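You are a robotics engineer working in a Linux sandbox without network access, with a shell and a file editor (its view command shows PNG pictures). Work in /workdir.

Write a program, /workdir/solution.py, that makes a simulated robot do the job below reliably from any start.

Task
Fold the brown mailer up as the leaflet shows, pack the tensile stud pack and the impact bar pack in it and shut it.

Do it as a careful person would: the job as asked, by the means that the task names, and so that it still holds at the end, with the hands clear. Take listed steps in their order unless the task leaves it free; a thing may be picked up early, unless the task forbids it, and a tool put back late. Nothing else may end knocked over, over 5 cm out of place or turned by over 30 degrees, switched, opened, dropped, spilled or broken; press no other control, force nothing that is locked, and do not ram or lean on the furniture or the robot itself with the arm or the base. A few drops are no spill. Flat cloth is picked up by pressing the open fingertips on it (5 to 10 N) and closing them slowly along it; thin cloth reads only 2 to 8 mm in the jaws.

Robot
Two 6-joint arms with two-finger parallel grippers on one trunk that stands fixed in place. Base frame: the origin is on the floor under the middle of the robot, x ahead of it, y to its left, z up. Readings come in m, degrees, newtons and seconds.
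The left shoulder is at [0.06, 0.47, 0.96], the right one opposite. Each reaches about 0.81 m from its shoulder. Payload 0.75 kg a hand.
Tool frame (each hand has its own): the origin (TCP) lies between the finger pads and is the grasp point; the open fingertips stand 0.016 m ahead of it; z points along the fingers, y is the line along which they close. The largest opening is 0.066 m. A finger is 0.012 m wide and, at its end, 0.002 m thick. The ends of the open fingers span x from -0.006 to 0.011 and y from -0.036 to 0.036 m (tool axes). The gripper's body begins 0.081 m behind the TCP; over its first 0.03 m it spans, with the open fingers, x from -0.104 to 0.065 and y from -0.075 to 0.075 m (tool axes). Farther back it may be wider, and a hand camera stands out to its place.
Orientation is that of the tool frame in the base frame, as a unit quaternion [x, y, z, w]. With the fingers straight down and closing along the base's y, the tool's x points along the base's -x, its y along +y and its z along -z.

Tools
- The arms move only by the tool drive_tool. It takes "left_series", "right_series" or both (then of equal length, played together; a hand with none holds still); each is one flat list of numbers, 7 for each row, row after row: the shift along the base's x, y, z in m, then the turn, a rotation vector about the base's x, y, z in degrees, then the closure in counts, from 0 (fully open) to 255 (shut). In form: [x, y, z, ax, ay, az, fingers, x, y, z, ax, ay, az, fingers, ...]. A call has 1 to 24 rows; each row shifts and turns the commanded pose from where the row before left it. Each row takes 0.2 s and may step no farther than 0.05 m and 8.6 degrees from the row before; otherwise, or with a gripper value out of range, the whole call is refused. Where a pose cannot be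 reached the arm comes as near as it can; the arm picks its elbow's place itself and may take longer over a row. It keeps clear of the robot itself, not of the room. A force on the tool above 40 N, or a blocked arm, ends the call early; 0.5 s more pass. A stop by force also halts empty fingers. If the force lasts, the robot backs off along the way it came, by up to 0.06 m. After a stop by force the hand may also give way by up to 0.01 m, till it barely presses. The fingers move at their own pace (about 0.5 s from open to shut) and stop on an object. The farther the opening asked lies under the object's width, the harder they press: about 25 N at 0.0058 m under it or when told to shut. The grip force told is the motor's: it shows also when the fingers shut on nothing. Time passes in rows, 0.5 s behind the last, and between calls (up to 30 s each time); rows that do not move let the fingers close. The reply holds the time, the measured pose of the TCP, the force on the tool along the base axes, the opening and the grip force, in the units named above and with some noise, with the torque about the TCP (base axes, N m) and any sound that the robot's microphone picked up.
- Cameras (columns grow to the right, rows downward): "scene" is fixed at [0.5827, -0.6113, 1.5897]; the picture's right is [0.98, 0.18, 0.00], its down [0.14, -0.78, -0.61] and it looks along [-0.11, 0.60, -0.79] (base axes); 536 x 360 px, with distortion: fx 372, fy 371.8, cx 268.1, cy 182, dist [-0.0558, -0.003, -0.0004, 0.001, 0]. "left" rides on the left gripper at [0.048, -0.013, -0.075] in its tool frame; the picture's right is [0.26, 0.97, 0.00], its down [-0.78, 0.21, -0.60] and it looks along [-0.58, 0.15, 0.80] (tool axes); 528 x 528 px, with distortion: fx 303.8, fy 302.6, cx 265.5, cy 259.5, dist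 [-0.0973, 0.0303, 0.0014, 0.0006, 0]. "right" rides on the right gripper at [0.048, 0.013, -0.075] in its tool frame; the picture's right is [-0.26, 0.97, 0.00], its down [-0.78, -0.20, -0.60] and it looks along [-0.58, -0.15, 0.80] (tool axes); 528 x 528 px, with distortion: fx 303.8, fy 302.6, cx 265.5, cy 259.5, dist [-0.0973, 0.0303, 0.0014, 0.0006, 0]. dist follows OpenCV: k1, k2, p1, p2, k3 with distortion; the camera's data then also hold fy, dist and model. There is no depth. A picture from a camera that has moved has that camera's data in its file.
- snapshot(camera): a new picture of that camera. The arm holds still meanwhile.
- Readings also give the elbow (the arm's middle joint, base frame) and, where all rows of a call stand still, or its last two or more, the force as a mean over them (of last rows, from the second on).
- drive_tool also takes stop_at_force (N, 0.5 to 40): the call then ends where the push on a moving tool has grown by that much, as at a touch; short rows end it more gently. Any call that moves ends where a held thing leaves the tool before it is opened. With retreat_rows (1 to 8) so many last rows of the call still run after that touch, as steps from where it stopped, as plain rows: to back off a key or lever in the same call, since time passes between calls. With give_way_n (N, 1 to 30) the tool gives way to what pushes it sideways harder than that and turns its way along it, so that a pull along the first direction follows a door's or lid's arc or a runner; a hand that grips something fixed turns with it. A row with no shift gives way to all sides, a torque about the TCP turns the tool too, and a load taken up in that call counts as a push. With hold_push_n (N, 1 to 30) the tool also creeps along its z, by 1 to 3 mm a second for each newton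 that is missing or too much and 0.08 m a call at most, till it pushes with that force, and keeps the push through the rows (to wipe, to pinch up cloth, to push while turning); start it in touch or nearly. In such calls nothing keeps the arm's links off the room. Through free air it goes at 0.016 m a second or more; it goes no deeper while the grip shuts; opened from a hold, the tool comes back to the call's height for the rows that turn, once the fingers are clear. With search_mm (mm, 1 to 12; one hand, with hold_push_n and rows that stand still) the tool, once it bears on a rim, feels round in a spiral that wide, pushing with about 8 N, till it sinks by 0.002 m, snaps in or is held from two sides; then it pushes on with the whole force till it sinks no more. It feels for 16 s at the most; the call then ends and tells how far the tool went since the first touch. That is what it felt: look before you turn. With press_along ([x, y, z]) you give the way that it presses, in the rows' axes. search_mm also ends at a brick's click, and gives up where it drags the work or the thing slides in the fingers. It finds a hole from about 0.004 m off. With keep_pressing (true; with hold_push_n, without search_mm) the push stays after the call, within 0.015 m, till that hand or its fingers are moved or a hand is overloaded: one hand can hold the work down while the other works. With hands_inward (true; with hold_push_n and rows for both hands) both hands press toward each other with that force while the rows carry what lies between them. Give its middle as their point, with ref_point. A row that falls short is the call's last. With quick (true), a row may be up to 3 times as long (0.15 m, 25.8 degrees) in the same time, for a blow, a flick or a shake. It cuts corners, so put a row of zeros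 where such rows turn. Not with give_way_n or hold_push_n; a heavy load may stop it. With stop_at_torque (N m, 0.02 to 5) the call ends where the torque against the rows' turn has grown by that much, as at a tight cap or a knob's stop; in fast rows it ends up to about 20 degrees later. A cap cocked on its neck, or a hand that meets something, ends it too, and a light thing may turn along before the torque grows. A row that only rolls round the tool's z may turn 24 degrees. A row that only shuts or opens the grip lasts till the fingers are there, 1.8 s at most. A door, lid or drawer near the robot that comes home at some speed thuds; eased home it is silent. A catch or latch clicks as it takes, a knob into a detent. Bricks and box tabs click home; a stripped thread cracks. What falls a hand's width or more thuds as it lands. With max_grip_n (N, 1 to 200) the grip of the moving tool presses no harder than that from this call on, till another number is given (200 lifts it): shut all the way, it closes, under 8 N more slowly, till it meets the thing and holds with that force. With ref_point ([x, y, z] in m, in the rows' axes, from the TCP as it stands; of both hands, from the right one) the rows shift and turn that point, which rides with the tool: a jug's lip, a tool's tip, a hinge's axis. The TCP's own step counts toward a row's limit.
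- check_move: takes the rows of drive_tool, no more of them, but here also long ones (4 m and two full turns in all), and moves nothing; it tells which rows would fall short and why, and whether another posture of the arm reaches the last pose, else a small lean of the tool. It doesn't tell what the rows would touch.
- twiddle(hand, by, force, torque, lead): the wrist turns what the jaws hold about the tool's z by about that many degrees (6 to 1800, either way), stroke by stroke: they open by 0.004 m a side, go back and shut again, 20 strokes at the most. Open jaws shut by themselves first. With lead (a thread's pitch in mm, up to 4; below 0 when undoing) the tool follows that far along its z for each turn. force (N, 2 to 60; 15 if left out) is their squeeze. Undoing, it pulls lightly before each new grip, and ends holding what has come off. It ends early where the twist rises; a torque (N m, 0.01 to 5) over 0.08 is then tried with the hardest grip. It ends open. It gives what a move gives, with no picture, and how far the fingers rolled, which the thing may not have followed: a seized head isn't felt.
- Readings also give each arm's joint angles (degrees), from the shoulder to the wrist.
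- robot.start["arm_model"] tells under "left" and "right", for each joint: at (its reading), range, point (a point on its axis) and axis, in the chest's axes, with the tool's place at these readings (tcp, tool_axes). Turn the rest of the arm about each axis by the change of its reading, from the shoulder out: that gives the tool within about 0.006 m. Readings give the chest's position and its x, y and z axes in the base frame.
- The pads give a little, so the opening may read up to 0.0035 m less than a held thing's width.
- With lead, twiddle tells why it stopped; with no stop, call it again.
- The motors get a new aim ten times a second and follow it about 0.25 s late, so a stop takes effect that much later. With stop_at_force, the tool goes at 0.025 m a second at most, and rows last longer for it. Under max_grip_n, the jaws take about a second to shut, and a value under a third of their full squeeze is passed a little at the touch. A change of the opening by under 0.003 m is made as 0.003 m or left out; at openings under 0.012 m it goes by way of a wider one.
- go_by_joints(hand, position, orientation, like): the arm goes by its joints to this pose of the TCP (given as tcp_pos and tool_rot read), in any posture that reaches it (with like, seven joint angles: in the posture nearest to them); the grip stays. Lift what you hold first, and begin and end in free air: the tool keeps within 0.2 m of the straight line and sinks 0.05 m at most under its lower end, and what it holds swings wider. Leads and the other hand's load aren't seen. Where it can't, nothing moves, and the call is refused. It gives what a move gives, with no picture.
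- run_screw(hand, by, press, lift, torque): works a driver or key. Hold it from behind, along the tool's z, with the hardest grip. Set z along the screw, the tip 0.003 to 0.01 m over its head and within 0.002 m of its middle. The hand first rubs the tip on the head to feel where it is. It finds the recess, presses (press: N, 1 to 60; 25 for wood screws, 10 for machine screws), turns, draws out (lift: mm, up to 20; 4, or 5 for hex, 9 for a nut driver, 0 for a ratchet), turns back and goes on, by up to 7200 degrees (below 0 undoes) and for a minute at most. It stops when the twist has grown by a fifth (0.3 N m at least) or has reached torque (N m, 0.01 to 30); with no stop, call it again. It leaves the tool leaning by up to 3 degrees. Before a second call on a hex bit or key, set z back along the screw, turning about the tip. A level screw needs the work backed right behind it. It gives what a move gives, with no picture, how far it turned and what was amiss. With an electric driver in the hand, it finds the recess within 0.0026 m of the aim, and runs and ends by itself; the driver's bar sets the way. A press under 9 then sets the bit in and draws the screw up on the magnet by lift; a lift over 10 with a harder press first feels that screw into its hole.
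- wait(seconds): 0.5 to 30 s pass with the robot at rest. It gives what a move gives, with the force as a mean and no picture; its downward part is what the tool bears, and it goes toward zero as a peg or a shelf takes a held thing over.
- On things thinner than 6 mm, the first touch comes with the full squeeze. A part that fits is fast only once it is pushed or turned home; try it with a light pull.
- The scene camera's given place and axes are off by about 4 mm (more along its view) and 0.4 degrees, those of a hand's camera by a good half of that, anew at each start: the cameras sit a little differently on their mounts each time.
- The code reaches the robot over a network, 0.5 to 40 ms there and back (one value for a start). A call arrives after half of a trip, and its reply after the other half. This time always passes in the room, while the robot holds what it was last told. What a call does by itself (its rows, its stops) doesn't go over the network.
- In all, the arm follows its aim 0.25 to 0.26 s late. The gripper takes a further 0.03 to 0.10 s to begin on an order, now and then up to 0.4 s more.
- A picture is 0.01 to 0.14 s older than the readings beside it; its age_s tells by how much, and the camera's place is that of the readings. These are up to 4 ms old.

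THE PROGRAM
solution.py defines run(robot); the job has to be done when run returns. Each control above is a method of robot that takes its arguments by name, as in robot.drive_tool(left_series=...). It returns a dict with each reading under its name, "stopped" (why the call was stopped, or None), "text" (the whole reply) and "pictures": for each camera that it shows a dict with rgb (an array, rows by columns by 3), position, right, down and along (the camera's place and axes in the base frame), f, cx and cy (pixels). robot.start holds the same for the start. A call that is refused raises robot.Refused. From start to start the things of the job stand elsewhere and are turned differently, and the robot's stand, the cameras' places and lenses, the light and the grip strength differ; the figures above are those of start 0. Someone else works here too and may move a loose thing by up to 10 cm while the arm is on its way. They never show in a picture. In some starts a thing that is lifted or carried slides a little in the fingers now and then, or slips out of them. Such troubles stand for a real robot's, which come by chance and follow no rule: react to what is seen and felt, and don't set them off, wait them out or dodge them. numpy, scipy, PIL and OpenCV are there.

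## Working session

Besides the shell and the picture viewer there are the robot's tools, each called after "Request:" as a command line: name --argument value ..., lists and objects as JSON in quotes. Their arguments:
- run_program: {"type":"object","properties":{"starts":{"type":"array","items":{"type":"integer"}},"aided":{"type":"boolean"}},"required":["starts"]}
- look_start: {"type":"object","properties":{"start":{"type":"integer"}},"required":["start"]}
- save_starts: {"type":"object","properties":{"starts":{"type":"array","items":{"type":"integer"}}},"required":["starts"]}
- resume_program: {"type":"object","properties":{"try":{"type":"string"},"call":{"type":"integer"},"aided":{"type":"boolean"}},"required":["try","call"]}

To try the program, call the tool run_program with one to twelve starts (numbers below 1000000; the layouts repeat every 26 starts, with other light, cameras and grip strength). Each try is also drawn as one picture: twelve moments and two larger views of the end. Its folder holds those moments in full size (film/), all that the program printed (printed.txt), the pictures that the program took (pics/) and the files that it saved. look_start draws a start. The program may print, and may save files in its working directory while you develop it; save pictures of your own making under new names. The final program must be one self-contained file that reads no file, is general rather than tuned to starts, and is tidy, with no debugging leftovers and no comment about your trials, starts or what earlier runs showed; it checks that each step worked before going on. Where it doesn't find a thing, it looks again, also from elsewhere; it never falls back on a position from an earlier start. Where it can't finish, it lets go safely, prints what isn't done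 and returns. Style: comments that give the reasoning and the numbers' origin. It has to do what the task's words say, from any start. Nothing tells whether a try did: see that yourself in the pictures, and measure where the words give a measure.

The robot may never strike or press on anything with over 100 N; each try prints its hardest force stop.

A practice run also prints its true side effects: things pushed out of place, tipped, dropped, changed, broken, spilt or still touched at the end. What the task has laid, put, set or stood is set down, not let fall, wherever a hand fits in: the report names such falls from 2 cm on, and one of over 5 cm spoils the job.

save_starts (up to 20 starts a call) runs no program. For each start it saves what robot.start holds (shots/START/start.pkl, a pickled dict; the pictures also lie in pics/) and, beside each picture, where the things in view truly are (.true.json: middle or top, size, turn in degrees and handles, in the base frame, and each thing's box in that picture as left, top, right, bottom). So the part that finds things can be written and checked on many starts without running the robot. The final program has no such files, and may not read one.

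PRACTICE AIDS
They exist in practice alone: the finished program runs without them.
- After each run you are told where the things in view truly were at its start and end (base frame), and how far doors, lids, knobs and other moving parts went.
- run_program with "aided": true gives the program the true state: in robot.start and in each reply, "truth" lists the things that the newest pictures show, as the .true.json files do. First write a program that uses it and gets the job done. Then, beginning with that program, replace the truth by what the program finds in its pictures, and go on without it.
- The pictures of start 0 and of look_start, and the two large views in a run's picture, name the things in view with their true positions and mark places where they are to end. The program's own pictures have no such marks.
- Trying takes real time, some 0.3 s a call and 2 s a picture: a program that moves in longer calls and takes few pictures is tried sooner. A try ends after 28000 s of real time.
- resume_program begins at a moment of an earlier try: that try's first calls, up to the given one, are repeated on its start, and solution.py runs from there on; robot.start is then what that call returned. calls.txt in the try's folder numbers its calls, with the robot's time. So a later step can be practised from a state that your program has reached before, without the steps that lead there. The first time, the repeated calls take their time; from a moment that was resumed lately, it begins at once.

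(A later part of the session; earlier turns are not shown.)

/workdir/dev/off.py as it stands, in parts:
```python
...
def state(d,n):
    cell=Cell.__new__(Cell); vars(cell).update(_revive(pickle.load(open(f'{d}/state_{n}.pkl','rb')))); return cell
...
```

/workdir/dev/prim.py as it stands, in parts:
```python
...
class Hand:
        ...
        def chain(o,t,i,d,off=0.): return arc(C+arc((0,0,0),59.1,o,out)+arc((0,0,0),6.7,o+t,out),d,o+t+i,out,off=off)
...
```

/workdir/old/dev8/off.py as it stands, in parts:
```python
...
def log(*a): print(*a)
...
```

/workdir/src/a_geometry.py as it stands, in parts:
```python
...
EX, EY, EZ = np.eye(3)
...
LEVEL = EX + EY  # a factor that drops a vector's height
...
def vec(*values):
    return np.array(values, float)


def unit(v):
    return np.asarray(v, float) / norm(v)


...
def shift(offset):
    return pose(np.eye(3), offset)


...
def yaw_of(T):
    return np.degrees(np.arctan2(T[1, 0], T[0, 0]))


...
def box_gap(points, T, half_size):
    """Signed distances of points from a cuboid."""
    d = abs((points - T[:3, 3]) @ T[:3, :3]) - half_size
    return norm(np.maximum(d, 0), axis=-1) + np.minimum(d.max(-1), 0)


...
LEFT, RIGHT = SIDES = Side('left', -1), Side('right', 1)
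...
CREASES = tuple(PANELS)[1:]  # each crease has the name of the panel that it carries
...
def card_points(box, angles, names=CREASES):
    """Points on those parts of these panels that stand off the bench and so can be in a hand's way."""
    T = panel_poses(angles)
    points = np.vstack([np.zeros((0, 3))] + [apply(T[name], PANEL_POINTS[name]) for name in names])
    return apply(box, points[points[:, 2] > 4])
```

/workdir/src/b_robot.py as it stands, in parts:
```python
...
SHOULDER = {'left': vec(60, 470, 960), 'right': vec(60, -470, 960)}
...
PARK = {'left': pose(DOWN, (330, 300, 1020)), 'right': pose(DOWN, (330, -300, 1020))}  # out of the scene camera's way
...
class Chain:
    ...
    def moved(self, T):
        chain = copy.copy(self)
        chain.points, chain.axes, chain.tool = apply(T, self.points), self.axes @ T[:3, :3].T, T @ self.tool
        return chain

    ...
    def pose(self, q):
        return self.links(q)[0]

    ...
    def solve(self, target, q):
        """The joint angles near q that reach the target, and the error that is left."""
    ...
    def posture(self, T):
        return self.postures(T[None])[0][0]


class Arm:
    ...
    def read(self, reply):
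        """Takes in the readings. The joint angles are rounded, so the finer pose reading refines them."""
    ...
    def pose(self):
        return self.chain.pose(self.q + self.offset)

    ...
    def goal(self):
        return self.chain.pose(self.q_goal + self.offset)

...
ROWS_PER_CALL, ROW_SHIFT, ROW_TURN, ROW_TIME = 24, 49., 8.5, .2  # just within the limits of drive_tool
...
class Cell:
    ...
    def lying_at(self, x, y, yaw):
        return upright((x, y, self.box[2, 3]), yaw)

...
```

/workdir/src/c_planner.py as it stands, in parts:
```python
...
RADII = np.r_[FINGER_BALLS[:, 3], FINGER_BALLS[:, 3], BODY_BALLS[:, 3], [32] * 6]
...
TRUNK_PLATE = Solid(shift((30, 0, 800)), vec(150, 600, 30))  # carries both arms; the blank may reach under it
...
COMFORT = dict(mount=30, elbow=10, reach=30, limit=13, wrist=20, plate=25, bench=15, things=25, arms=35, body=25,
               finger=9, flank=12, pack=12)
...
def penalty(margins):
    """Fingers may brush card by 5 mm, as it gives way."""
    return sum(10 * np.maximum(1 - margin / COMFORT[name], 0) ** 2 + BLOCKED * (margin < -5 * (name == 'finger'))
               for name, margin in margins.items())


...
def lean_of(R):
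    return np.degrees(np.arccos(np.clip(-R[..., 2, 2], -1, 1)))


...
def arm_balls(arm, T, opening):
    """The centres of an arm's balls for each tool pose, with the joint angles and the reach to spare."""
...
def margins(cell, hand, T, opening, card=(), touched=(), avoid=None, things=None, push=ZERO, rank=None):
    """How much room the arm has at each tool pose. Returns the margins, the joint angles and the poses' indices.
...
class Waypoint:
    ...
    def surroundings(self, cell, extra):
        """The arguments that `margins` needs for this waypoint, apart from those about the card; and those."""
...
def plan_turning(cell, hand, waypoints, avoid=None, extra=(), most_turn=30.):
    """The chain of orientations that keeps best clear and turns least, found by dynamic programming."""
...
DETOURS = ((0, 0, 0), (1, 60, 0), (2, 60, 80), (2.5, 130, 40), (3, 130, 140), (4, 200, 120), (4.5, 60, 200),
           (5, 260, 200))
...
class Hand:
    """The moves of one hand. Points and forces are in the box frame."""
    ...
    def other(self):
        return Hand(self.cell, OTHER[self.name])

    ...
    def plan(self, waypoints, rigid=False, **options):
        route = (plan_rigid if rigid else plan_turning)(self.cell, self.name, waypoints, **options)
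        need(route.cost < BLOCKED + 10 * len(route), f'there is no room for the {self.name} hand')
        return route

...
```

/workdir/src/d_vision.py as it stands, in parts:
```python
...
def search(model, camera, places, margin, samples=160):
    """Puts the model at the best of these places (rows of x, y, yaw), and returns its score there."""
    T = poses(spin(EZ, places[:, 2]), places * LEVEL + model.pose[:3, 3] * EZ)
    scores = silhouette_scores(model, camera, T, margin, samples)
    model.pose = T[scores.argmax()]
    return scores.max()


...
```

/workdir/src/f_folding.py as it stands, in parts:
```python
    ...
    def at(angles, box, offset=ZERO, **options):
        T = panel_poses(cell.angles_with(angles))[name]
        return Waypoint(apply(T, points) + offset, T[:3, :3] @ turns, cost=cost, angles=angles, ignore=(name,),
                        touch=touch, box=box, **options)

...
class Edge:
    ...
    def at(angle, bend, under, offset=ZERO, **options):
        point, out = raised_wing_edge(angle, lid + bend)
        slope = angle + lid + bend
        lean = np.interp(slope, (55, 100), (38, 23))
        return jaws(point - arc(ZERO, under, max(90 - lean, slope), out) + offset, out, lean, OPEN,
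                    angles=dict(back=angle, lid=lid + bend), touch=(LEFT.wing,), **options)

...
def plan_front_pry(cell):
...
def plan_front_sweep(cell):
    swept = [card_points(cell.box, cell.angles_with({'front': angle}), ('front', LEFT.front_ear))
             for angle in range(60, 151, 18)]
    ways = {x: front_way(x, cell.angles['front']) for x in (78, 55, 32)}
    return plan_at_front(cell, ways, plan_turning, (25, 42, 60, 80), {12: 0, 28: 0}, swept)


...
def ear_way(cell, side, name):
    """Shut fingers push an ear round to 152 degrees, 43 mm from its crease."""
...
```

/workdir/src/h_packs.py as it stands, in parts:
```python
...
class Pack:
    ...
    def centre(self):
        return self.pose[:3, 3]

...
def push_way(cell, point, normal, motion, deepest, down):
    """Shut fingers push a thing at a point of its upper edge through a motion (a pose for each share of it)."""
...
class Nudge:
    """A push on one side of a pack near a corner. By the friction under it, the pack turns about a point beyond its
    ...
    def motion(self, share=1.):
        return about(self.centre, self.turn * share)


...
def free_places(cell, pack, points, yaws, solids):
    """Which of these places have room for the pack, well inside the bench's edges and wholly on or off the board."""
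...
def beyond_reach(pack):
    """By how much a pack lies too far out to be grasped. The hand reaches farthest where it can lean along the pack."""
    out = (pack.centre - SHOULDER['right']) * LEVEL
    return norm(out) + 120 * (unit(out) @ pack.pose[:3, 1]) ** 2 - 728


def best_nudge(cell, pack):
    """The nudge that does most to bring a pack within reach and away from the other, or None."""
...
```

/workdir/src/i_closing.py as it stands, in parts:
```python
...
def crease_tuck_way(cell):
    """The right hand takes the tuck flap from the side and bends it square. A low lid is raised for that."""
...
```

```bash
cd /workdir && cat > /tmp/a2.py <<'E'
exec(open('/workdir/dev/off.py').read())
np.set_printoptions(suppress=True,precision=1,linewidth=220)
cell=state('runs/113_start181',213)
def show(cell,route,hand,extra=()):
    arm=cell.arms[hand]
    for s in route:
        near,card=s.waypoint.surroundings(cell,extra)
        m,q,_=margins(cell,hand,s.pose[None],avoid=(),**near,**card)
        print('  ',s.point,'z',s.pose[:3,2].round(2).tolist(),'lean',lean_of(s.pose[:3,:3]).round(),q[0].round(),{k:round(float(v[0])) for k,v in m.items() if v[0]<COMFORT[k]})
pack=cell.packs[1]; other=cell.packs[0]
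print(pack.centre,yaw_of(pack.pose),beyond_reach(pack),other.centre, cell.arms['right'].chain.limits, cell.arms['right'].offset)
m=best_nudge(cell,pack); print(m.cost,m.goal[:3,3],yaw_of(m.goal)); show(cell,m.route,'right',[other.cloud])
for axis in (0,1):
  for side in (1,-1):
    for end in (1,-1):
      for amount in ((12, 25), (32, 60), (45, 75)):
        n=Nudge(pack,axis,side,end,*amount); moved=pack.at(n.motion()@pack.pose)
        way=push_way(cell,n.point,n.normal,n.motion,10,2)
        r=plan_turning(cell,'right',way,(),[other.cloud],15)
        free = free_places(cell, pack, moved.centre[None], vec(yaw_of(moved.pose)), [(cell.box, vec(110, 70, 0))])[0]
        print(axis,side,end,amount,n.point,moved.centre,round(yaw_of(moved.pose)),'beyond',round(beyond_reach(moved)),'free',free,'cost',round(r.cost))
E
OMP_NUM_THREADS=1 python /tmp/a2.py; for d in runs/1*_start{25,51,77,103,129,155}; do [ -f $d/log.txt ] && { echo $d; grep "^move \|  see " $d/log.txt | cut -c1-110 | head -16; }; done
```

```text
[640.5 -62.3 756.6] 136.05550664692092 97.07579219382274 [ 636.2 -276.   746.5] [[-175.  175.]
 [-104.   70.]
 [   2.  178.]
 [-175.  175.]
 [-105.  126.]
 [-175.  175.]] [ 0.8 -0.3 -0.8 -0.2 -1.2 -0.4]
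182.99470356747176 [ 619.  -117.   756.6] -178.94449335307908
   [654.7 -18.7 819.2] z [0.57, 0.57, -0.59] lean 54.0 [ 35.  62.  46.  25.  20. -30.] {'wrist': 10, 'reach': 16, 'limit': 7}
   [656.8 -16.6 780.2] z [0.57, 0.57, -0.59] lean 54.0 [ 35.  67.  43.  28.  18. -33.] {'wrist': 8, 'reach': 11, 'limit': 2}
   [656.8 -16.6 764.2] z [0.57, 0.57, -0.59] lean 54.0 [ 35.  69.  42.  30.  17. -35.] {'wrist': 7, 'reach': 10, 'limit': 0}
   [654.  -19.5 764.2] z [0.57, 0.57, -0.59] lean 54.0 [ 35.  68.  45.  32.  16. -38.] {'wrist': 6, 'reach': 14, 'limit': 1}
   [636.5 -28.8 764.3] z [0.45, 0.67, -0.59] lean 54.0 [ 32.  65.  51.  59.  23. -76.] {'wrist': 13, 'reach': 23, 'limit': 4}
   [619.7 -44.6 762.3] z [0.44, 0.55, -0.71] lean 45.0 [ 33.  60.  55.  33.  23. -52.] {'wrist': 13, 'limit': 8}
   [607.4 -60.5 759.3] z [0.42, 0.42, -0.81] lean 36.0 [ 35.  59.  55.  11.  31. -33.] {'limit': 10}
   [598.3 -78.  758.4] z [0.42, 0.42, -0.81] lean 36.0 [ 34.  55.  63.  14.  27. -37.] {'wrist': 17}
   [598.3 -75.  774.4] z [0.42, 0.42, -0.81] lean 36.0 [ 34.  54.  62.  13.  29. -35.] {'wrist': 19}
   [598.3 -77.  813.4] z [0.42, 0.42, -0.81] lean 36.0 [ 34.  50.  62.  12.  33. -34.] {}
0 1 1 (12, 25) [609.2 -50.1 765.1] [660.  -77.5 756.6] 148 beyond 88 free True cost 11
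0 1 1 (32, 60) [609.2 -50.1 765.1] [692.3 -91.4 756.6] 165 beyond 71 free False cost 18
0 1 1 (45, 75) [609.2 -50.1 765.1] [707.  -94.3 756.6] 172 beyond 65 free False cost 22
0 1 -1 (12, 25) [627.2 -31.4 765.1] [656.4 -81.2 756.6] 124 beyond 104 free True cost 54
0 1 -1 (32, 60) [627.2 -31.4 765.1] [ 671.6 -112.9  756.6] 107 beyond 94 free False cost 71
0 1 -1 (45, 75) [627.2 -31.4 765.1] [ 675.  -127.4  756.6] 100 beyond 83 free False cost 74
0 -1 1 (12, 25) [653.8 -93.1 765.1] [624.6 -43.3 756.6] 124 beyond 99 free True cost 25
0 -1 1 (32, 60) [653.8 -93.1 765.1] [609.5 -11.7 756.6] 107 beyond 89 free False cost 22
0 -1 1 (45, 75) [653.8 -93.1 765.1] [606.1   2.9 756.6] 100 beyond 82 free False cost 22
0 -1 -1 (12, 25) [671.9 -74.4 765.1] [621.1 -47.1 756.6] 148 beyond 79 free True cost 98
0 -1 -1 (32, 60) [671.9 -74.4 765.1] [588.8 -33.1 756.6] 165 beyond 37 free False cost 88
0 -1 -1 (45, 75) [671.9 -74.4 765.1] [574.1 -30.2 756.6] 172 beyond 15 free False cost 83
1 1 1 (12, 25) [609.5 -65.7 765.1] [652.8 -51.9 756.6] 124 beyond 117 free True cost 12
1 1 1 (32, 60) [609.5 -65.7 765.1] [677.2 -41.  756.6] 104 beyond 129 free False cost 43
1 1 1 (45, 75) [609.5 -65.7 765.1] [694.5 -38.8 756.6] 91 beyond 123 free False cost 184
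1 1 -1 (12, 25) [638.3 -93.4 765.1] [650.4 -49.6 756.6] 148 beyond 99 free True cost 19
1 1 -1 (32, 60) [638.3 -93.4 765.1] [660.4 -24.8 756.6] 168 beyond 87 free False cost 58
1 1 -1 (45, 75) [638.3 -93.4 765.1] [662.   -7.5 756.6] -179 beyond 74 free False cost 305
1 -1 1 (12, 25) [642.8 -31.1 765.1] [630.7 -74.9 756.6] 148 beyond 67 free True cost 222
1 -1 1 (32, 60) [642.8 -31.1 765.1] [620.7 -99.7 756.6] 168 beyond 5 free True cost 192
1 -1 1 (45, 75) [642.8 -31.1 765.1] [ 619.  -117.   756.6] -179 beyond -35 free True cost 183
1 -1 -1 (12, 25) [671.6 -58.9 765.1] [628.2 -72.6 756.6] 124 beyond 85 free True cost 472
1 -1 -1 (32, 60) [671.6 -58.9 765.1] [603.9 -83.5 756.6] 104 beyond 43 free True cost 430
1 -1 -1 (45, 75) [671.6 -58.9 765.1] [586.6 -85.8 756.6] 91 beyond 4 free True cost 417
runs/108_start129
  see ten 0 0.88 0.94 [ 572. -138.  756.] 135.0 0 err [3.1 5.9 0.4] 1.1 in box [306.  25.  15.] 11
  see imp 0 0.68 0.68 [640. -70. 756.] 135.0 0 err [1.4 6.8 0.5] 0.7 in box [288. 119.  15.] 11
  see imp 1 0.87 0.92 [640. -70. 756.] 135.0 0 err [0.1 7.8 0.4] 1.1 in box [288. 119.  15.] 11
  see ten 0 0.98 1.00 [ 572. -138.  756.] 135.0 0 err [2.8 5.8 0.4] 1.1 in box [306.  25.  15.] 11
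  see imp 0 0.71 0.94 [640. -70. 756.] 135.0 0 err [1.4 6.9 0.4] 1.1 in box [288. 119.  15.] 11
move aside tensile stud pack 31 {'reach': 1, 'limit': 2} [ 620. -240.  746.] 40
  see ten 0 0.82 0.71 [ 635. -233.  748.] -141.0 0 err [ 3.9  7.  -1.4] 0.8 in box [420.  24.   7.] -85
move in tensile stud pack 31 {'finger': 4, 'body': 0} [373.  51. 751.] -85
  see imp 0 0.59 0.78 [640. -70. 756.] 135.0 0 err [0.5 7.6 0.5] 1.2 in box [288. 119.  15.] 11
  see ten 0 0.92 0.84 [ 635. -233.  748.] -141.0 0 err [ 4.   6.6 -1.4] 0.8 in box [420.  24.   7.] -85
move in impact bar pack 2058 {'reach': -79, 'limit': -11, 'finger': -14, 'body': -17} [362.  19. 751.] 5
  see imp 0 0.69 0.85 [640. -70. 756.] 135.0 0 err [1.7 6.8 0.4] 1.4 in box [288. 119.  15.] 11
  see ten 0 0.99 1.00 [ 635. -233.  748.] -141.0 0 err [ 3.5  6.8 -1.5] 0.8 in box [420.  24.   7.] -85
move in impact bar pack 2059 {'reach': -79, 'limit': -11, 'finger': -14, 'body': -17} [362.  19. 751.] 5
move left 1 {} [365.  95.] -74
move left 1 {} [365.  65.] -86
runs/109_start155
  see ten 0 0.92 0.89 [ 572. -138.  756.] 135.0 0 err [3.5 5.6 0.3] 1.0 in box [306.  25.  15.] 11
  see imp 0 0.58 0.69 [640. -70. 756.] 135.0 0 err [1.  4.8 0.6] -3.8 in box [288. 119.  15.] 11
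  see imp 1 0.83 0.93 [640. -70. 756.] 135.0 0 err [0.4 7.6 0.6] 0.7 in box [288. 119.  15.] 11
  see ten 0 0.88 0.89 [ 572. -138.  756.] 135.0 0 err [3.6 5.7 0.4] 1.0 in box [306.  25.  15.] 11
  see imp 0 0.58 0.72 [640. -70. 756.] 135.0 0 err [1.4 7.4 0.6] 1.0 in box [288. 119.  15.] 11
move aside tensile stud pack 30 {'reach': 0, 'limit': 3} [ 620. -240.  746.] 40
  see ten 0 0.71 0.65 [ 632. -233.  748.] -141.0 0 err [ 4.2  7.  -1.4] 1.0 in box [419.  22.   7.] -85
  see ten 1 0.91 1.00 [ 632. -233.  748.] -141.0 0 err [ 4.3  6.5 -1.4] 1.0 in box [419.  22.   7.] -85
move in tensile stud pack 30 {'finger': 4, 'body': 0} [373.  51. 751.] -85
  see imp 0 0.61 0.79 [640. -69. 756.] 135.0 0 err [2.1 5.9 0.5] 0.9 in box [287. 120.  15.] 11
  see ten 0 0.93 0.93 [ 632. -233.  748.] -141.0 0 err [ 4.1  7.4 -1.5] 1.0 in box [419.  22.   7.] -85
move nudge impact bar pack 185 {'reach': 9, 'limit': -1, 'wrist': 6} [ 620. -118.  757.] -179
  see imp 0 0.61 0.65 [ 612. -124.  756.] 172.0 0 err [3.1 6.7 0.5] 0.7 in box [317.  66.  15.] 48
  see imp 1 0.93 0.93 [ 612. -124.  756.] 172.0 0 err [2.9 6.5 0.4] 0.7 in box [317.  66.  15.] 48
  see ten 0 0.99 1.00 [ 632. -233.  748.] -141.0 0 err [ 4.1  7.1 -1.5] 1.0 in box [419.  22.   7.] -85
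move aside impact bar pack 7 {} [ 540. -140.  756.] 80
```

```bash
cd /workdir && cat src/i_closing.py; grep -B3 -A2 "meet the robot" runs/{107_start100,107_start96,107_start99,109_start134,109_start141,111_start162,111_start165}/log.txt | grep "FAILED\|!!" | cut -c1-260
```

```text
# ----------------------------------------------------------------------------------------------------------------------
# Leaflet, steps 6 and 7: the wings and the tuck flap go in, and the lid is shut
# ----------------------------------------------------------------------------------------------------------------------

def wing_way(cell, side, lid):
    """A hand takes a wing, sets the lid upright by it, bends it in and leads it down inside the side wall."""
    wing = cell.angles[side.wing]
    grasps = [((side.sign * (87 + out), LID_Y + up), (-side.sign * sin(g), -cos(g)),
               ((g - 12) / 15) ** 2 + ((out - 32) / 5) ** 2)
              for out, up in ((28, 83), (33, 81), (38, 79)) for g in range(0, 50, 5)]
    angles = ((lid, wing), ((lid - 2) / 2, wing), (-2, wing), (-2, 15), (-2, 30), (-1, 45), (0, 60), (0, 75), (2, 93),
              (14, 93), (26, 92), (38, 91), (48, 91))
    states = [({'lid': a, **dict.fromkeys(WINGS, b)}, None) for a, b in angles]
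    away = (0, ZERO), (28, ZERO), (32, side.out * 35 + EZ * 10), (32, side.out * 45 + EZ * 60)
    return pinch_way(cell, side.wing, grasps, states, away)


def lid_way(cell, x, height, angles, force=3):
    """Shut fingers push the lid through these angles, `height` from its crease."""
    def at(angle, gap=0, **options):
        point, normal = outer_face(cell.angles_with({'lid': angle}), 'lid', x, LID_Y + height, gap)
        return Waypoint(point, normal=normal, angles={'lid': angle}, force=normal * force * (gap == 0),
                        cost=(1 - ANY_TURN[:, :, 2] @ normal) * 6, **options)

    return [at(angles[0], 12, back=50), at(angles[0], 12)] + [at(angle, touch=('lid', 'tuck')) for angle in angles]


def set_lid(hand, route, first, springs_to):
    """Pushes the lid down along the route from its station `first` on, lets the crease set, and backs off."""
    hand.follow(route[first:], 40, hold=2)
    hand.cell.wait(25)
    hand.cell.angles['lid'] = springs_to
    hand.follow(route[-2:0:-1], loaded=False)
    hand.leave()


def fold_wings(cell):
    """The wings spring back, so both go in together, and one is still held while the lid is pushed down on them."""
    def let_go(hand, side):
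        hand.release()
        clear = hand.aim - hand.R[:, 2] * 30
        hand.move(*[hand.pose_at(clear + side.out * out + EZ * up) for out, up in ((0, 0), (35, 10), (45, 70))],
                  speed=60, free=True)

    look(cell)
    left, right = Hand(cell, 'left'), Hand(cell, 'right')
    routes = {'left': left.plan(wing_way(cell, LEFT, cell.angles['lid']), rigid=True, avoid=()),
              'right': right.plan(wing_way(cell, RIGHT, -2), rigid=True, avoid=())}
    close_in(left, routes['left'], 'right')
    left.follow(routes['left'][3:6], 40)
    cell.angles['lid'] = -2
    right.arrive(routes['right'][:3])
    right.pinch()
    cell.move({hand: [Goal(station.pose) for station in route[6:16]] for hand, route in routes.items()}, 40, 25)
    cell.angles.update(dict.fromkeys(WINGS, 90), lid=46)
    cell.wait(10)
    let_go(left, LEFT)
    route = left.plan(lid_way(cell, -10, 75, (47, 54, 61, 68)))
    left.arrive(route[:2])
    left.follow(route[2:3], 25, hold=2)
    let_go(right, RIGHT)
    set_lid(left, route, 3, 52)
    look(cell, {'lid': (-10, 75), 'tuck': (-14, 14), **dict.fromkeys(WINGS, (0, 96, 4))})


def lower_lid(cell):
    hand = Hand(cell, 'left')
    route = hand.plan(lid_way(cell, -10, 75, np.linspace(cell.angles['lid'], 72, 4)))
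    hand.arrive(route[:2])
    glance(cell, 'right')
    set_lid(hand, route, 2, 50)
    look(cell, dict(lid=(20, 75), tuck=(-14, 14)))


def backstop_way():
    """Shut fingers stand behind the back wall; it is their flank that touches its upper edge."""
    turns, height = turns_within(46), 40
    corners, edges = turns @ TIP_CORNERS.T, turns @ FINGER_EDGES.T
    rise = WALL_HEIGHT - height - corners[:, 2]
    ahead = (corners[:, 1] + np.minimum(0, edges[:, 1] * rise / np.maximum(edges[:, 2], .2))).min(1)
    points = vec(-5, BASE_Y + SKIN, height) - np.outer(ahead, EY)
    return [Waypoint(points + offset, turns, cost=((ahead + 10) / 5) ** 2, touch=touch)
            for offset, touch in (((0, 14, 60), ()), ((0, 12, 0), ()), ((0, -2.5, 0), ('back', 'lid')))]


def crease_tuck_way(cell):
    """The right hand takes the tuck flap from the side and bends it square. A low lid is raised for that."""
    lid, tuck = cell.angles['lid'], cell.angles['tuck']
    raised, after = (lid, lid) if lid < 56 else (36, 50)
    grasps = [((67, TUCK_Y + out), (-cos(g), -sin(g)), ((out - 27) / 5) ** 2 + (g / 20) ** 2)
              for out in (23, 27, 31) for g in range(-15, 36, 5)]
    angles = [*np.linspace((lid, tuck), (raised, 92), 7), ((raised + min(lid, 50)) / 2, 74), (after, 56)]
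    away = (0, ZERO), (28, ZERO), (45, EZ * 10), (45, vec(0, -10, 60))
    return pinch_way(cell, 'tuck', grasps, [(dict(lid=a, tuck=b), None) for a, b in angles], away, opening=22)


def corner_way(cell):
    """Open jaws lie across the lid's front crease: one finger bends the tuck flap in while the other lowers the lid.
    The flap passes inside the front wall only if it is bent beyond 103 degrees when the lid is at about 63."""
    lid, tuck, opening = cell.angles['lid'], cell.angles['tuck'], 42
    choices = [(lean, flip) for lean in range(0, 41, 5) for flip in (1, -1)]

    def at(lid_now, tuck_now, lid_gap, tuck_gap=0, back=0):
        angles = dict(lid=lid_now, tuck=tuck_now)
        on_tuck, bending = outer_face(cell.angles_with(angles), 'tuck', 0, TUCK_Y + 28, tuck_gap)
        on_lid, lowering = outer_face(cell.angles_with(angles), 'lid', 0, TUCK_Y, lid_gap)
        drop, rearward = (on_tuck - on_lid) @ lowering, np.cross(EX, lowering)
        across = (np.sqrt(opening ** 2 - drop ** 2) * rearward * np.sign(rearward[1]) - drop * lowering) / opening
        along = np.cross(EX, across)
        along *= np.sign(along @ lowering)
        turns = [frame(along * cos(lean) - EX * sin(lean), across * flip) for lean, flip in choices]
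        tips = [(9.5 * (R[:, 0] @ along > 0) if lean else TIP[0], -flip * opening / 2, TIP[2])
                for R, (lean, flip) in zip(turns, choices)]
        force = (bending * np.interp(tuck_now - tuck, (0, 45), (0, 4))
                 + lowering * np.interp(lid_now - lid, (3, 15), (0, 3)))
        return Waypoint(on_tuck, turns, opening, tips, cost=[(lean / 25) ** 2 for lean, _ in choices], angles=angles,
                        ignore=('lid', 'tuck'), back=back, force=force)

    way = [at(lid, tuck, 10, 8, 50), at(lid, tuck, 10, 8), at(lid, tuck + 10, 8), at(lid + 1, (tuck + 104) / 2 + 5, 6),
           at(lid + 2, 104, 4), at(lid + 2, 118, 2)]
    lowering = (58, 119), (62, 119), (66, 117), (70, 112), (73, 108), (74, 105)
    return way + [at(max(lid_now, lid + 3), tuck_now, 0) for lid_now, tuck_now in lowering]


def tuck_in(cell):
    """The left hand keeps the mailer from sliding away while the right one bends the flap and leads it in."""
    left, right = Hand(cell, 'left'), Hand(cell, 'right')
    ahead, creasing = copy.copy(cell), []
    if cell.angles['tuck'] < 35 or cell.angles['lid'] >= 56:
        creasing = right.plan(crease_tuck_way(cell), rigid=True, avoid=())
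        ahead.angles = cell.angles_with(creasing[-1].angles)
    later = Hand(ahead, 'right').plan(corner_way(ahead), rigid=True, avoid=())
    stop = left.plan(backstop_way(), rigid=True, avoid=right.room_for(creasing + later))
    left.arrive(stop[:2])
    glance(cell, 'right')
    left.follow(stop[2:], 20, hold=1)
    cell.holder = 'left', 0
    if creasing:
        right.arrive(creasing[:3])
        right.pinch()
        right.follow(creasing[4:10])
        cell.wait(10)
        right.follow(creasing[10:12])
        right.release()
        cell.angles = ahead.angles
        right.follow(creasing[13:], 60, free=True)
        left.follow(stop[1:2], free=True)
        look(cell, dict(lid=(30, 70), tuck=(0, 80)), ['right'])
        left.follow(stop[2:], 20, hold=1)
    route = right.plan(corner_way(cell), rigid=True)
    right.arrive(route[:2])
    box, seat, load = cell.box, left.point[1], ZERO
    for station in route[2:]:
        cell.box = box
        cell.box = box @ shift(EY * max(left.point[1] - seat, 0))  # the mailer slides as far as the backstop gives
        load = right.trace([station], 10, 30, load)
    cell.wait(10)
    # The lower finger lets the flap spring against the inside of the front wall, and goes down outside that wall
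    # while the upper one takes the lid on: from there the flap can't get out again.
    clear = right.aim + (0, -18, 1)
    right.move(Goal(right.pose_at(clear), -EZ * 3), Goal(right.pose_at(clear + (0, -2, -18)), -EZ * 4),
               speed=25, hold=1)
    cell.wait(15)
    cell.angles.update(lid=80, tuck=95)
    right.leave()
    left.leave()
    look(cell, dict(lid=(40, 94), tuck=(20, 116, 3)))


def press_lid_home(cell):
    hand = Hand(cell, 'left')
    route = hand.plan(lid_way(cell, 0, 95, np.linspace(cell.angles['lid'], 91, 3), 4))
    hand.arrive(route[:2])
    glance(cell, 'right')
    hand.follow(route[2:], 25, hold=2)
    hand.to(hand.point, -EZ * 8, hold=3)
    cell.wait(25)
    cell.angles.update(lid=91, tuck=89)
    cell.lid_pressed = True
    hand.leave()
    look(cell, dict(lid=(60, 96, 1)))


runs/107_start100/log.txt-FAILED line 1219, in <lambda> line 1179, in tuck line 546, in arrive line 380, in travel line 208, in drive
runs/107_start96/log.txt-FAILED line 1214, in <lambda> line 608, in raise_back line 564, in hold line 566, in press line 538, in to line 537, in go line 226, in go line 208, in drive
runs/107_start96/log.txt-STOPPED line 1214, in <lambda> line 608, in raise_back line 564, in hold line 566, in press line 538, in to line 537, in go line 226, in go line 208, in drive line 728, in run line 1240, in main line 1221, in job line 1210, in step exc
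runs/107_start99/log.txt-FAILED line 1214, in <lambda> line 608, in raise_back line 564, in hold line 566, in press line 538, in to line 537, in go line 226, in go line 208, in drive
runs/107_start99/log.txt-STOPPED line 1214, in <lambda> line 608, in raise_back line 564, in hold line 566, in press line 538, in to line 537, in go line 226, in go line 208, in drive line 728, in run line 1240, in main line 1221, in job line 1210, in step exc
runs/109_start134/log.txt-FAILED line 1289, in <lambda> line 657, in fold_ears line 554, in arrive line 238, in settle line 212, in drive
runs/109_start141/log.txt-FAILED line 1288, in <lambda> line 622, in raise_back line 571, in hold line 573, in press line 545, in to line 544, in go line 230, in go line 212, in drive
runs/111_start162/log.txt:  !! 21 None left hand out of reach, approached as far as the arm can: row 1 (row 1: the arm would meet the robot's body; short by 0.001 m and 5.0 degrees)
runs/111_start165/log.txt:  !! 784 None right hand out of reach, approached as far as the arm can: row 4 (row 4: the arm would meet the robot's body; short by 0.005 m and 4.0 degrees)
runs/111_start165/log.txt:FAILED 784 a row fell short: the arm would meet the robot's body ['action:3484', 'tuck_in:3280', 'arrive:1055', 'travel:1038', 'drive:595', 'after_shortfall:642']
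```

```bash
cd /workdir && grep -n "MARK" runs/113_start188/log.txt runs/111_start165/log.txt | tail -40 | grep -i "tuck"; sed -n '/MARK tuck/,/^747/p' runs/113_start188/log.txt | cut -c1-200; cat > /tmp/a3.py <<'E'
exec(open('/workdir/dev/off.py').read())
import re
np.set_printoptions(suppress=True,precision=1,linewidth=220)
for d in ('runs/113_start188','runs/111_start165'):
    n=int(re.search(r'MARK tuck the flap in call (\d+)',open(d+'/log.txt').read())[1])
    cell=state(d,n); cell.wariness=0
    right=Hand(cell,'right'); arm=right.arm
    cr=right.plan(crease_tuck_way(cell),rigid=True,avoid=())
    target=cr[0].pose; chain=arm.chain; card=card_points(cell.box,cell.angles)
    print(d,cr.cost,'from',arm.goal[:3,3],arm.q_goal,'to',target[:3,3],chain.posture(target))
    first, last = arm.q_goal + arm.offset, chain.solve(target, chain.posture(target))[0]
    for cost, rise, draw in DETOURS:
        aloft = [chain.posture(shift(EZ * rise + draw * unit((SHOULDER['right'] - T[:3, 3]) * LEVEL)) @ T) for T in (arm.goal, target) if rise]
        path = [first]
        for q in (*aloft, last):
            seconds = 1.3 * (abs(q - path[-1]) * (1.9, 1.9, 1.5, 1.2, 1.2, 1)).max() / 55
            path += list(np.linspace(path[-1], q, int(seconds / ROW_TIME) + 2)[1:])
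        found = margins(cell, 'right', np.array([chain.pose(q) for q in path[1:]]), 66, card)[0]
        found['body'] = np.minimum(found['body'], found.pop('finger'))
        print(cost,rise,draw,len(path),penalty(found).max().round(1),{k:(round(float(v.min())),int(v.argmin()),round(float(v[-1]))) for k,v in found.items() if v.min()<COMFORT[k]})
E
OMP_NUM_THREADS=1 python /tmp/a3.py
```

```text
runs/113_start188/log.txt:686:MARK tuck the flap in call 738 t 1451
runs/111_start165/log.txt:675:MARK tuck the flap in call 775 t 1579
MARK tuck the flap in call 738 t 1451
===== tuck the flap in call 738 t 1451
739 travel:1038<arrive:1055<tuck_in:3338 l [-4.8 84.9 98. ] e[ 0.2 -2.  -2. ] F[-1.6 -0.5  2.5] w0
740 arrive:1057<tuck_in:3338<action:3554 l [-5.9 85.3 38.8] e[-0.9  0.4 -1.2] F[-0.  -0.2  0.7] w0
741 settle:1049<arrive:1058<tuck_in:3338 l [-3.9 86.  42.8] e[1.1 1.1 2.8] F[ 0.6  0.4 -1.7] w0
742 settle:1049<arrive:1058<tuck_in:3338 l [-6.5 84.4 39.2] e[-1.5 -0.5 -0.8] F[-0.1 -0.2  1.2] w0
743 settle:1049<arrive:1058<tuck_in:3338 l [-5.1 84.3 40.6] e[-0.1 -0.6  0.6] F[ 0.7  0.6 -0.9] w0
    share fitted 0.94 340 [367.3  57.1 -84.3]
746 tuck_in:3340<action:3554 l [-4.4 72.  41.6] e[0.6 1.6 1.6] F[-1.2 -1.1  0.8] w0
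  !! 747 None right hand out of reach, approached as far as the arm can: row 13 (row 13: the arm would meet the robot's body; short by 0.007 m and 4.0 degrees)
747 travel:1038<arrive:1055<tuck_in:3343 r [ 265.3 -212.6   97.9] e[ 137.3 -142.8  -73.7] F[  148.4   -49.2 -1326.4] w22
runs/113_start188 7.9032090485246105 from [ 207.9 -125.7  890.6] [ 87.3   5.1 140.8 -97.1  42.7  80. ] to [309.6 -93.4 914.2] [ 40.7  18.2 135.1 132.9  57.3 -31.2]
0 0 0 34 171.0 {'plate': (-42, 15, 72)}
1 60 0 37 114.4 {'plate': (-5, 16, 72)}
2 60 80 42 243.2 {'mount': (-42, 5, 104), 'elbow': (10, 5, 25), 'plate': (-1, 15, 72)}
2.5 130 40 39 140.2 {'mount': (-30, 5, 104)}
3 130 140 46 321.2 {'mount': (-111, 16, 104), 'elbow': (8, 33, 25)}
4 200 120 45 320.1 {'mount': (-111, 10, 104)}
4.5 60 200 50 450.0 {'mount': (-111, 29, 104), 'elbow': (-8, 38, 25), 'plate': (10, 19, 72), 'limit': (9, 38, 42)}
5 260 200 58 320.4 {'mount': (-111, 19, 104)}
runs/111_start165 8.07293678591432 from [ 233.5 -145.1  916.2] [ 80.2  -2.5 143.4 -92.9  38.4  40.1] to [ 309.4 -119.6  899.7] [ 31.9  24.1 134.2 119.1  70.5 -37.6]
0 0 0 32 166.3 {'plate': (-39, 16, 75)}
1 60 0 35 113.6 {'mount': (3, 2, 121), 'plate': (-4, 17, 75)}
2 60 80 38 222.8 {'mount': (-75, 5, 121), 'elbow': (9, 5, 26), 'plate': (4, 18, 75)}
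2.5 130 40 38 181.4 {'mount': (-56, 5, 121)}
3 130 140 45 319.1 {'mount': (-110, 18, 121), 'elbow': (6, 32, 26)}
4 200 120 44 319.7 {'mount': (-111, 15, 121)}
4.5 60 200 55 436.9 {'mount': (-111, 16, 121), 'elbow': (-6, 44, 26), 'limit': (11, 44, 42)}
5 260 200 62 320.3 {'mount': (-111, 22, 121)}
```

```bash
cd /workdir && sed -n 286,380p src/f_folding.py; grep -n "class Setback" -B2 -A32 src/a_geometry.py; cat dev/dry2.py
```

```text
        cell.angles.update(back=5, lid=-1)
        look(cell, dict(back=(0, 12, 1), lid=(-4, 20, 1)), [hand.name])

    repeat_until(lambda: raised_wing_edge(cell.angles['back'], cell.angles['lid'])[0][2] > 6, pry_wing, 4,
                 'the lid stays flat')
    repeat_until(lambda: cell.angles['back'] > 18, lambda: heave(hand), 2, 'the back wall stays flat')
    route = hand.plan(back_way(cell.angles['back'], cell.angles['lid']))
    hand.arrive(route[:2])
    for stations, speed in ((route[2:6], 60), (route[6:8], 70), (route[8:10], 70), (route[10:11], 30)):
        hand.follow(stations, speed)
    overfold(hand, route[10:-4], 'back', BACK_HINGE, EY, 49, 146, 5)
    cell.angles.update(back=83, lid=-12)
    hand.follow(route[-4:-2], 60)
    hand.follow(route[-2:], 100, free=True)
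    hand.other.leave()
    look(cell, {'back': (0, 100), 'lid': (-40, 70), LEFT.back_ear: (-20, 4), RIGHT.back_ear: (-20, 4)})


# ----------------------------------------------------------------------------------------------------------------------
# Leaflet, step 2: the front wall. It is short and stiff, so it is loosened first, while the blank is easy to slide.
# ----------------------------------------------------------------------------------------------------------------------

FRONT_HEIGHT = FRONT_END - BASE_Y
FRONT_PRY_XS = (75, 40, -40, -75)


def front_edge(x, top=51, push=10):
    return Edge((x, -FRONT_END), -EY, (0, -BASE_Y), top, 3.4, push, ('front',), insist=top < 45)


def front_way(x, start):
    """The outer finger hooks under the front wall and draws it up and over; the jaws close to stay off the base."""
    hinge, out = vec(x, -BASE_Y, 0), -EY

    def at(point, lean, opening, angle, force=ZERO):
        waypoint = jaws(point, out, lean, opening, angles={'front': angle}, ignore=('front',), force=force)
        # The hand tilts to the right by about 32 degrees, away from the holding hand.
        waypoint.cost = ((np.degrees(np.arcsin(-waypoint.R[:, 0, 2])) - 32) / 30) ** 2
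        return waypoint

    edge = arc(hinge, FRONT_HEIGHT, start, out, SKIN)
    below = vec(x, edge[1] - 6, max(edge[2] - 9, 2))
    way = [at(below + EZ * 70, 14, 62, start), at(below, 14, 62, start)]
    # The wall's angle, the hand's lean and opening, how far the finger reaches under, and how much it draws down.
    for angle, lean, opening, under, draw in ((0, 15, 62, 9, 0), (35, 17, 60, 9, 0), (50, 20, 56, 9, 0),
                                              (65, 20, 50, 10, .2), (80, 20, 44, 11, .5), (95, 20, 36, 12.5, .6),
                                              (110, 20, 28, 14, .6), (122, 18, 20, 15, .6), (133, 15, 14, 15.5, .5)):
        angle = max(angle, start + 5)
        edge = arc(hinge - EX * max(angle - 80, 0) / 7, FRONT_HEIGHT, angle, out, SKIN)
        force = (arc(ZERO, np.interp(angle, (30, 110), (3.6, 5.2)), max(angle, 40) + 90, out)
                 - arc(ZERO, 5 * draw, angle, out) - EX * 2 * draw)
        way.append(at(edge - arc(ZERO, under, max(90 - lean, angle), out), lean, opening, angle, force))
    return way + [at(arc(hinge - EX * 8, 44, angle, out, SKIN), 14, 14, angle, folding_force(angle, force, out, .5))
                  for angle, force in OVERFOLD]


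FrontPlan = namedtuple('FrontPlan', 'cost x route holding')


def plan_at_front(cell, ways, planner, offsets, ys, extra=()):
    """The best of these ways (by their x) for the right hand, with a holder as nearly in line as there is room for.
    `ys` gives a cost for each y of the holder."""
    best = FrontPlan(np.inf, None, None, None)
    for x, waypoints in ways.items():
        route = planner(cell, 'right', waypoints, avoid=())
        if route.cost < best.cost:
            spots = [(x - offset, y, (offset / 35) ** 2 + ys[y])
                     for offset in offsets for y in ys if abs(x - offset) < 90]
            holding = plan_rigid(cell, 'left', hold_way(spots), Hand(cell, 'right').room_for(route), extra)
            best = min(best, FrontPlan(route.cost + holding.cost, x, route, holding), key=lambda plan: plan.cost)
    return best


def plan_front_pry(cell):
    ways = {x: front_edge(x).way() for x in FRONT_PRY_XS}
    for x, way in ways.items():
        # Where the edge overhangs the mat the finger gets under it, which is surer than friction.
        if apply(inverse(cell.mat) @ cell.box, (x, -FRONT_END, 0))[1] >= -216:
            way[0].cost = way[0].cost * 8 + 25
    # A holder near the back crease has little leverage against the whole base tipping up.
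    return plan_at_front(cell, ways, plan_rigid, (0, 20, 40), {10: 0, 25: .3, 40: 1.5})


def plan_front_sweep(cell):
    swept = [card_points(cell.box, cell.angles_with({'front': angle}), ('front', LEFT.front_ear))
             for angle in range(60, 151, 18)]
    ways = {x: front_way(x, cell.angles['front']) for x in (78, 55, 32)}
    return plan_at_front(cell, ways, plan_turning, (25, 42, 60, 80), {12: 0, 28: 0}, swept)


def loosen_front(cell):
    hand, plan = Hand(cell, 'right'), plan_front_pry(cell)
    need(plan.cost < BLOCKED, 'there is no room at the front wall')
    top = 51 if plate_gap(place_of(cell.box)[None], LEFT.front_ear)[0] > 5 else 36  # its ear may be under the plate
    hold_along(hand.other, plan.holding, 20)
29-
30-
31:class Setback(Exception):
32-    """A move was stopped or couldn't be planned, or a check failed."""
33-
34-
35-def need(condition, reason):
36-    if not condition:
37-        raise Setback(reason)
38-
39-
40-def attempt(action, *args, **options):
41-    """Runs an action that may fail without harm, and tells whether it went through."""
42-    try:
43-        action(*args, **options)
44-    except Setback:
45-        return False
46-    return True
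47-
48-
49-def repeat_until(done, action, tries, reason):
50-    for _ in range(tries):
51-        if done():
52-            return
53-        action()
54-    need(done(), reason)
55-
56-
57-# ----------------------------------------------------------------------------------------------------------------------
58-# Geometry
59-# ----------------------------------------------------------------------------------------------------------------------
60-
61-EX, EY, EZ = np.eye(3)
62-ZERO = np.zeros(3)
63-LEVEL = EX + EY  # a factor that drops a vector's height
# plans a whole job for ideal arms: python dry2.py LAYOUT...
import sys,pickle,json,os,time,glob,traceback,numpy as np
os.makedirs('/tmp/dry2',exist_ok=True); os.chdir('/tmp/dry2')
exec(compile(''.join(open(f).read() for f in sorted(glob.glob('/workdir/src/*.py'))),'/tmp/dry2/all.py','exec'))
OUT=[]
class Fake:
    class Refused(Exception): pass
def _drive(s,rows,**k):
    for h in rows: a=s.arms[h]; a.q=a.q_goal.copy()
Cell.drive=_drive; Cell.call=Cell.snapshot=Cell.anchor=Arm.learn=lambda *a,**k:None
def look(cell,ranges=None,hands=HANDS,**k):
    for h in hands: a=cell.arms[h]; a.q=a.q_goal=a.chain.posture(PARK[h]); a.closure=0; a.push=ZERO
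glance=check_board=lambda *a:None
def clicked(c): return True
def see_pack(c,P): P.seen=True; P.pose=upright((*P.centre[:2],rest_height(c,P.centre)),yaw_of(P.pose)); look(c,hands=['right'])
def see_at_hand(c,P): c.arms['right'].opening=P.width; return True
Hand.pinch=lambda *a:None
_plan=Hand.plan
def plan(s,*a,**k):
    r=_plan(s,*a,**k)
    if r.cost>60: OUT.append(f'{sys._getframe(1).f_code.co_name}:{r.cost:.0f}')
    return r
Hand.plan=plan
_cm=choose_move
def choose_move(c,p): m=_cm(c,p); OUT.append(f'{m.kind}-{m.pack.name[0]}{m.cost:.0f}'); return m
_rec=recover
def recover(c,x): e=sys.exc_info(); OUT.append(f'FAIL({e[1]} {[f.name for f in traceback.extract_tb(e[2])][1:4]})'); _rec(c,x)
_mr=make_room
def make_room(c): _mr(c); OUT.append(f'room{folding_room(c.board):.0f}')
def world(n):
    r=Fake(); r.start=pickle.load(open(f'/workdir/shots/{n%26}/start.pkl','rb')); c=Cell(r); look(c)
    T={t['name']:t for t in json.load(open(f'/workdir/shots/{n%26}/pics/000_scene.true.json'))['things']}; m=T['brown mailer']
    X=shift([*np.random.default_rng(n).normal(0,4,2),0]); c.box=X@c.lying_at(m['centre'][0]*1000,m['centre'][1]*1000,m['yaw'])
    c.mat=X@pickle.load(open('/workdir/dev/mats.pkl','rb'))[n%26]; x,y,a=pickle.load(open('/workdir/dev/boards.pkl','rb'))[n%26]; c.board=c.board_home=X@upright((x,y,748),a); c.packs=the_packs()
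    for P in c.packs: P.pose=X@upright(np.array(T[P.name]['centre'])*1000,T[P.name]['yaw']); P.seen=True
    return c
for n in map(int,sys.argv[1:]):
    OUT.clear(); t=time.time(); c=world(n)
    try:
        for s in steps_of(c):
            if os.environ.get('ONLY')=='ready' and s.needed: break
            carry_out(c,s)
        restore_board(c); end='ok'
    except Setback as e: end=f'STOPPED {s.task}: {e}'
    print(n,end,round(time.time()-t),*OUT,flush=True)
```

```bash
cd /workdir && cat > /tmp/a4.py <<'E'
exec(open('/workdir/dev/off.py').read())
import re
np.set_printoptions(suppress=True,precision=1,linewidth=220)
def gaps(cell,route,hand):
    arm=cell.arms[hand]
    g=np.array([box_gap(arm_balls(arm,s.pose[None],s.opening)[0][0],*TRUNK_PLATE)-RADII for s in route]).min(0)
    return f"{route.cost:.0f}/cam{g[16]:.0f}/rest{np.delete(g,16).min():.0f}"
short={''.join(w[0] for w in n.split()) if ' ' in n else n:n for n in CREASES}
for d in sys.argv[1:]:
    L=open(d+'/log.txt').read().split('\n'); out=[d[5:]]
    for task in ('loosen the front wall','raise the front wall','fold the right ears in','fold the left ears in'):
        try:
            n=int(next(re.search(r'call (\d+)',l)[1] for l in L if l.startswith('MARK '+task)))
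            i=next(i for i,l in enumerate(L) if l.startswith('===== '+task))
        except StopIteration: continue
        cell=state(d,n); l=next(l for l in L[i::-1] if l.startswith('  look'))
        cell.box=cell.lying_at(*map(float,re.search(r'\[(.*?)\]',l)[1].split()))
        for h,a in cell.arms.items(): a.q_goal=a.chain.posture(PARK[h])-a.offset
        if task.startswith('loosen'): out.append('pry '+gaps(cell,plan_front_pry(cell).route,'right'))
        elif task.startswith('raise'): out.append('sweep '+gaps(cell,plan_front_sweep(cell).route,'right'))
        else:
            side=RIGHT if 'right' in task else LEFT
            out.append(f'x{cell.box[0,3]:.0f} f{cell.angles["front"]:.0f} {side.hand} '+gaps(cell,plan_turning(cell,side.hand,ear_way(cell,side,side.front_ear),avoid=()),side.hand))
    print(*out,sep=' | ',flush=True)
E
export OMP_NUM_THREADS=1; (python /tmp/a4.py runs/113_* > /tmp/o1 2>&1 &  python /tmp/a4.py runs/112_* > /tmp/o2 2>&1; wait); cat /tmp/o1 /tmp/o2
```

```text
113_start178 | pry 0/cam165/rest54 | sweep 1/cam128/rest118 | x367 f84 right 4/cam65/rest24 | x366 f74 left 37/cam15/rest17
113_start179 | pry 1/cam22/rest40 | sweep 1/cam100/rest82 | x365 f84 right 7/cam61/rest21 | x365 f75 left 21/cam8/rest20
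113_start180 | pry 43/cam73/rest77 | sweep 8/cam59/rest27 | x344 f83 right 11/cam21/rest22 | x343 f74 left 67/cam72/rest5
113_start181 | pry 0/cam130/rest54 | sweep 1/cam102/rest81 | x374 f84 right 6/cam66/rest22 | x374 f76 left 23/cam13/rest24
113_start182 | pry 0/cam114/rest39 | sweep 1/cam106/rest87 | x364 f85 right 10/cam35/rest29 | x364 f76 left 31/cam4/rest16
113_start183 | pry 1/cam34/rest23 | sweep 1/cam76/rest50 | x364 f84 right 13/cam22/rest19 | x364 f76 left 19/cam16/rest25
113_start184 | pry 22/cam47/rest12 | sweep 2/cam71/rest44 | x365 f83 right 5/cam64/rest22 | x365 f74 left 23/cam6/rest19
113_start185 | pry 1/cam81/rest75 | sweep 3/cam91/rest70 | x354 f84 right 10/cam28/rest22 | x355 f75 left 53/cam9/rest9
113_start186 | pry 0/cam35/rest24 | sweep 1/cam96/rest79 | x365 f84 right 7/cam53/rest20 | x365 f75 left 26/cam5/rest18
113_start187 | pry 0/cam32/rest25 | sweep 6/cam56/rest23 | x353 f84 right 15/cam94/rest19 | x354 f75 left 20/cam9/rest19
113_start188 | pry 4/cam55/rest26 | sweep 5/cam66/rest36 | x364 f84 right 7/cam54/rest21 | x364 f76 left 31/cam16/rest19
113_start189 | pry 0/cam27/rest38 | sweep 3/cam76/rest49 | x363 f84 right 7/cam60/rest19 | x362 f75 left 24/cam5/rest17
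112_start166 | pry 0/cam44/rest80 | sweep 1/cam132/rest122 | x364 f85 right 8/cam59/rest18 | x365 f76 left 29/cam5/rest17
112_start167 | pry 0/cam58/rest24 | sweep 7/cam71/rest37 | x374 f85 right 7/cam65/rest22 | x374 f75 left 26/cam12/rest23
112_start168 | pry 0/cam33/rest34 | sweep 8/cam65/rest34 | x365 f85 right 10/cam23/rest22 | x365 f76 left 45/cam9/rest12
112_start169 | pry 9/cam38/rest18 | sweep 2/cam73/rest46 | x354 f84 right 9/cam30/rest25 | x354 f75 left 53/cam10/rest11
112_start170 | pry 0/cam121/rest40 | sweep 1/cam73/rest46 | x364 f84 right 9/cam51/rest18 | x364 f76 left 30/cam4/rest16
112_start171 | pry 8/cam30/rest20 | sweep 1/cam127/rest117 | x384 f82 right 3/cam84/rest42 | x354 f72 left 32/cam14/rest16
112_start172 | pry 0/cam35/rest41 | sweep 5/cam59/rest27 | x345 f85 right 28/cam20/rest14 | x346 f76 left 44/cam19/rest16
112_start173 | pry 12/cam49/rest14 | sweep 9/cam53/rest20 | x362 f83 right 9/cam35/rest29 | x362 f74 left 34/cam17/rest18
112_start174 | pry 44/cam23/rest11
112_start175 | pry 0/cam45/rest40 | sweep 1/cam98/rest80 | x365 f83 right 5/cam64/rest21 | x366 f74 left 12/cam12/rest24
112_start176 | pry 0/cam29/rest54 | sweep 1/cam150/rest77 | x362 f83 right 13/cam24/rest20 | x363 f74 left 19/cam16/rest25
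112_start177 | pry 0/cam53/rest25 | sweep 1/cam75/rest47 | x364 f84 right 9/cam35/rest29 | x365 f76 left 26/cam6/rest18
```

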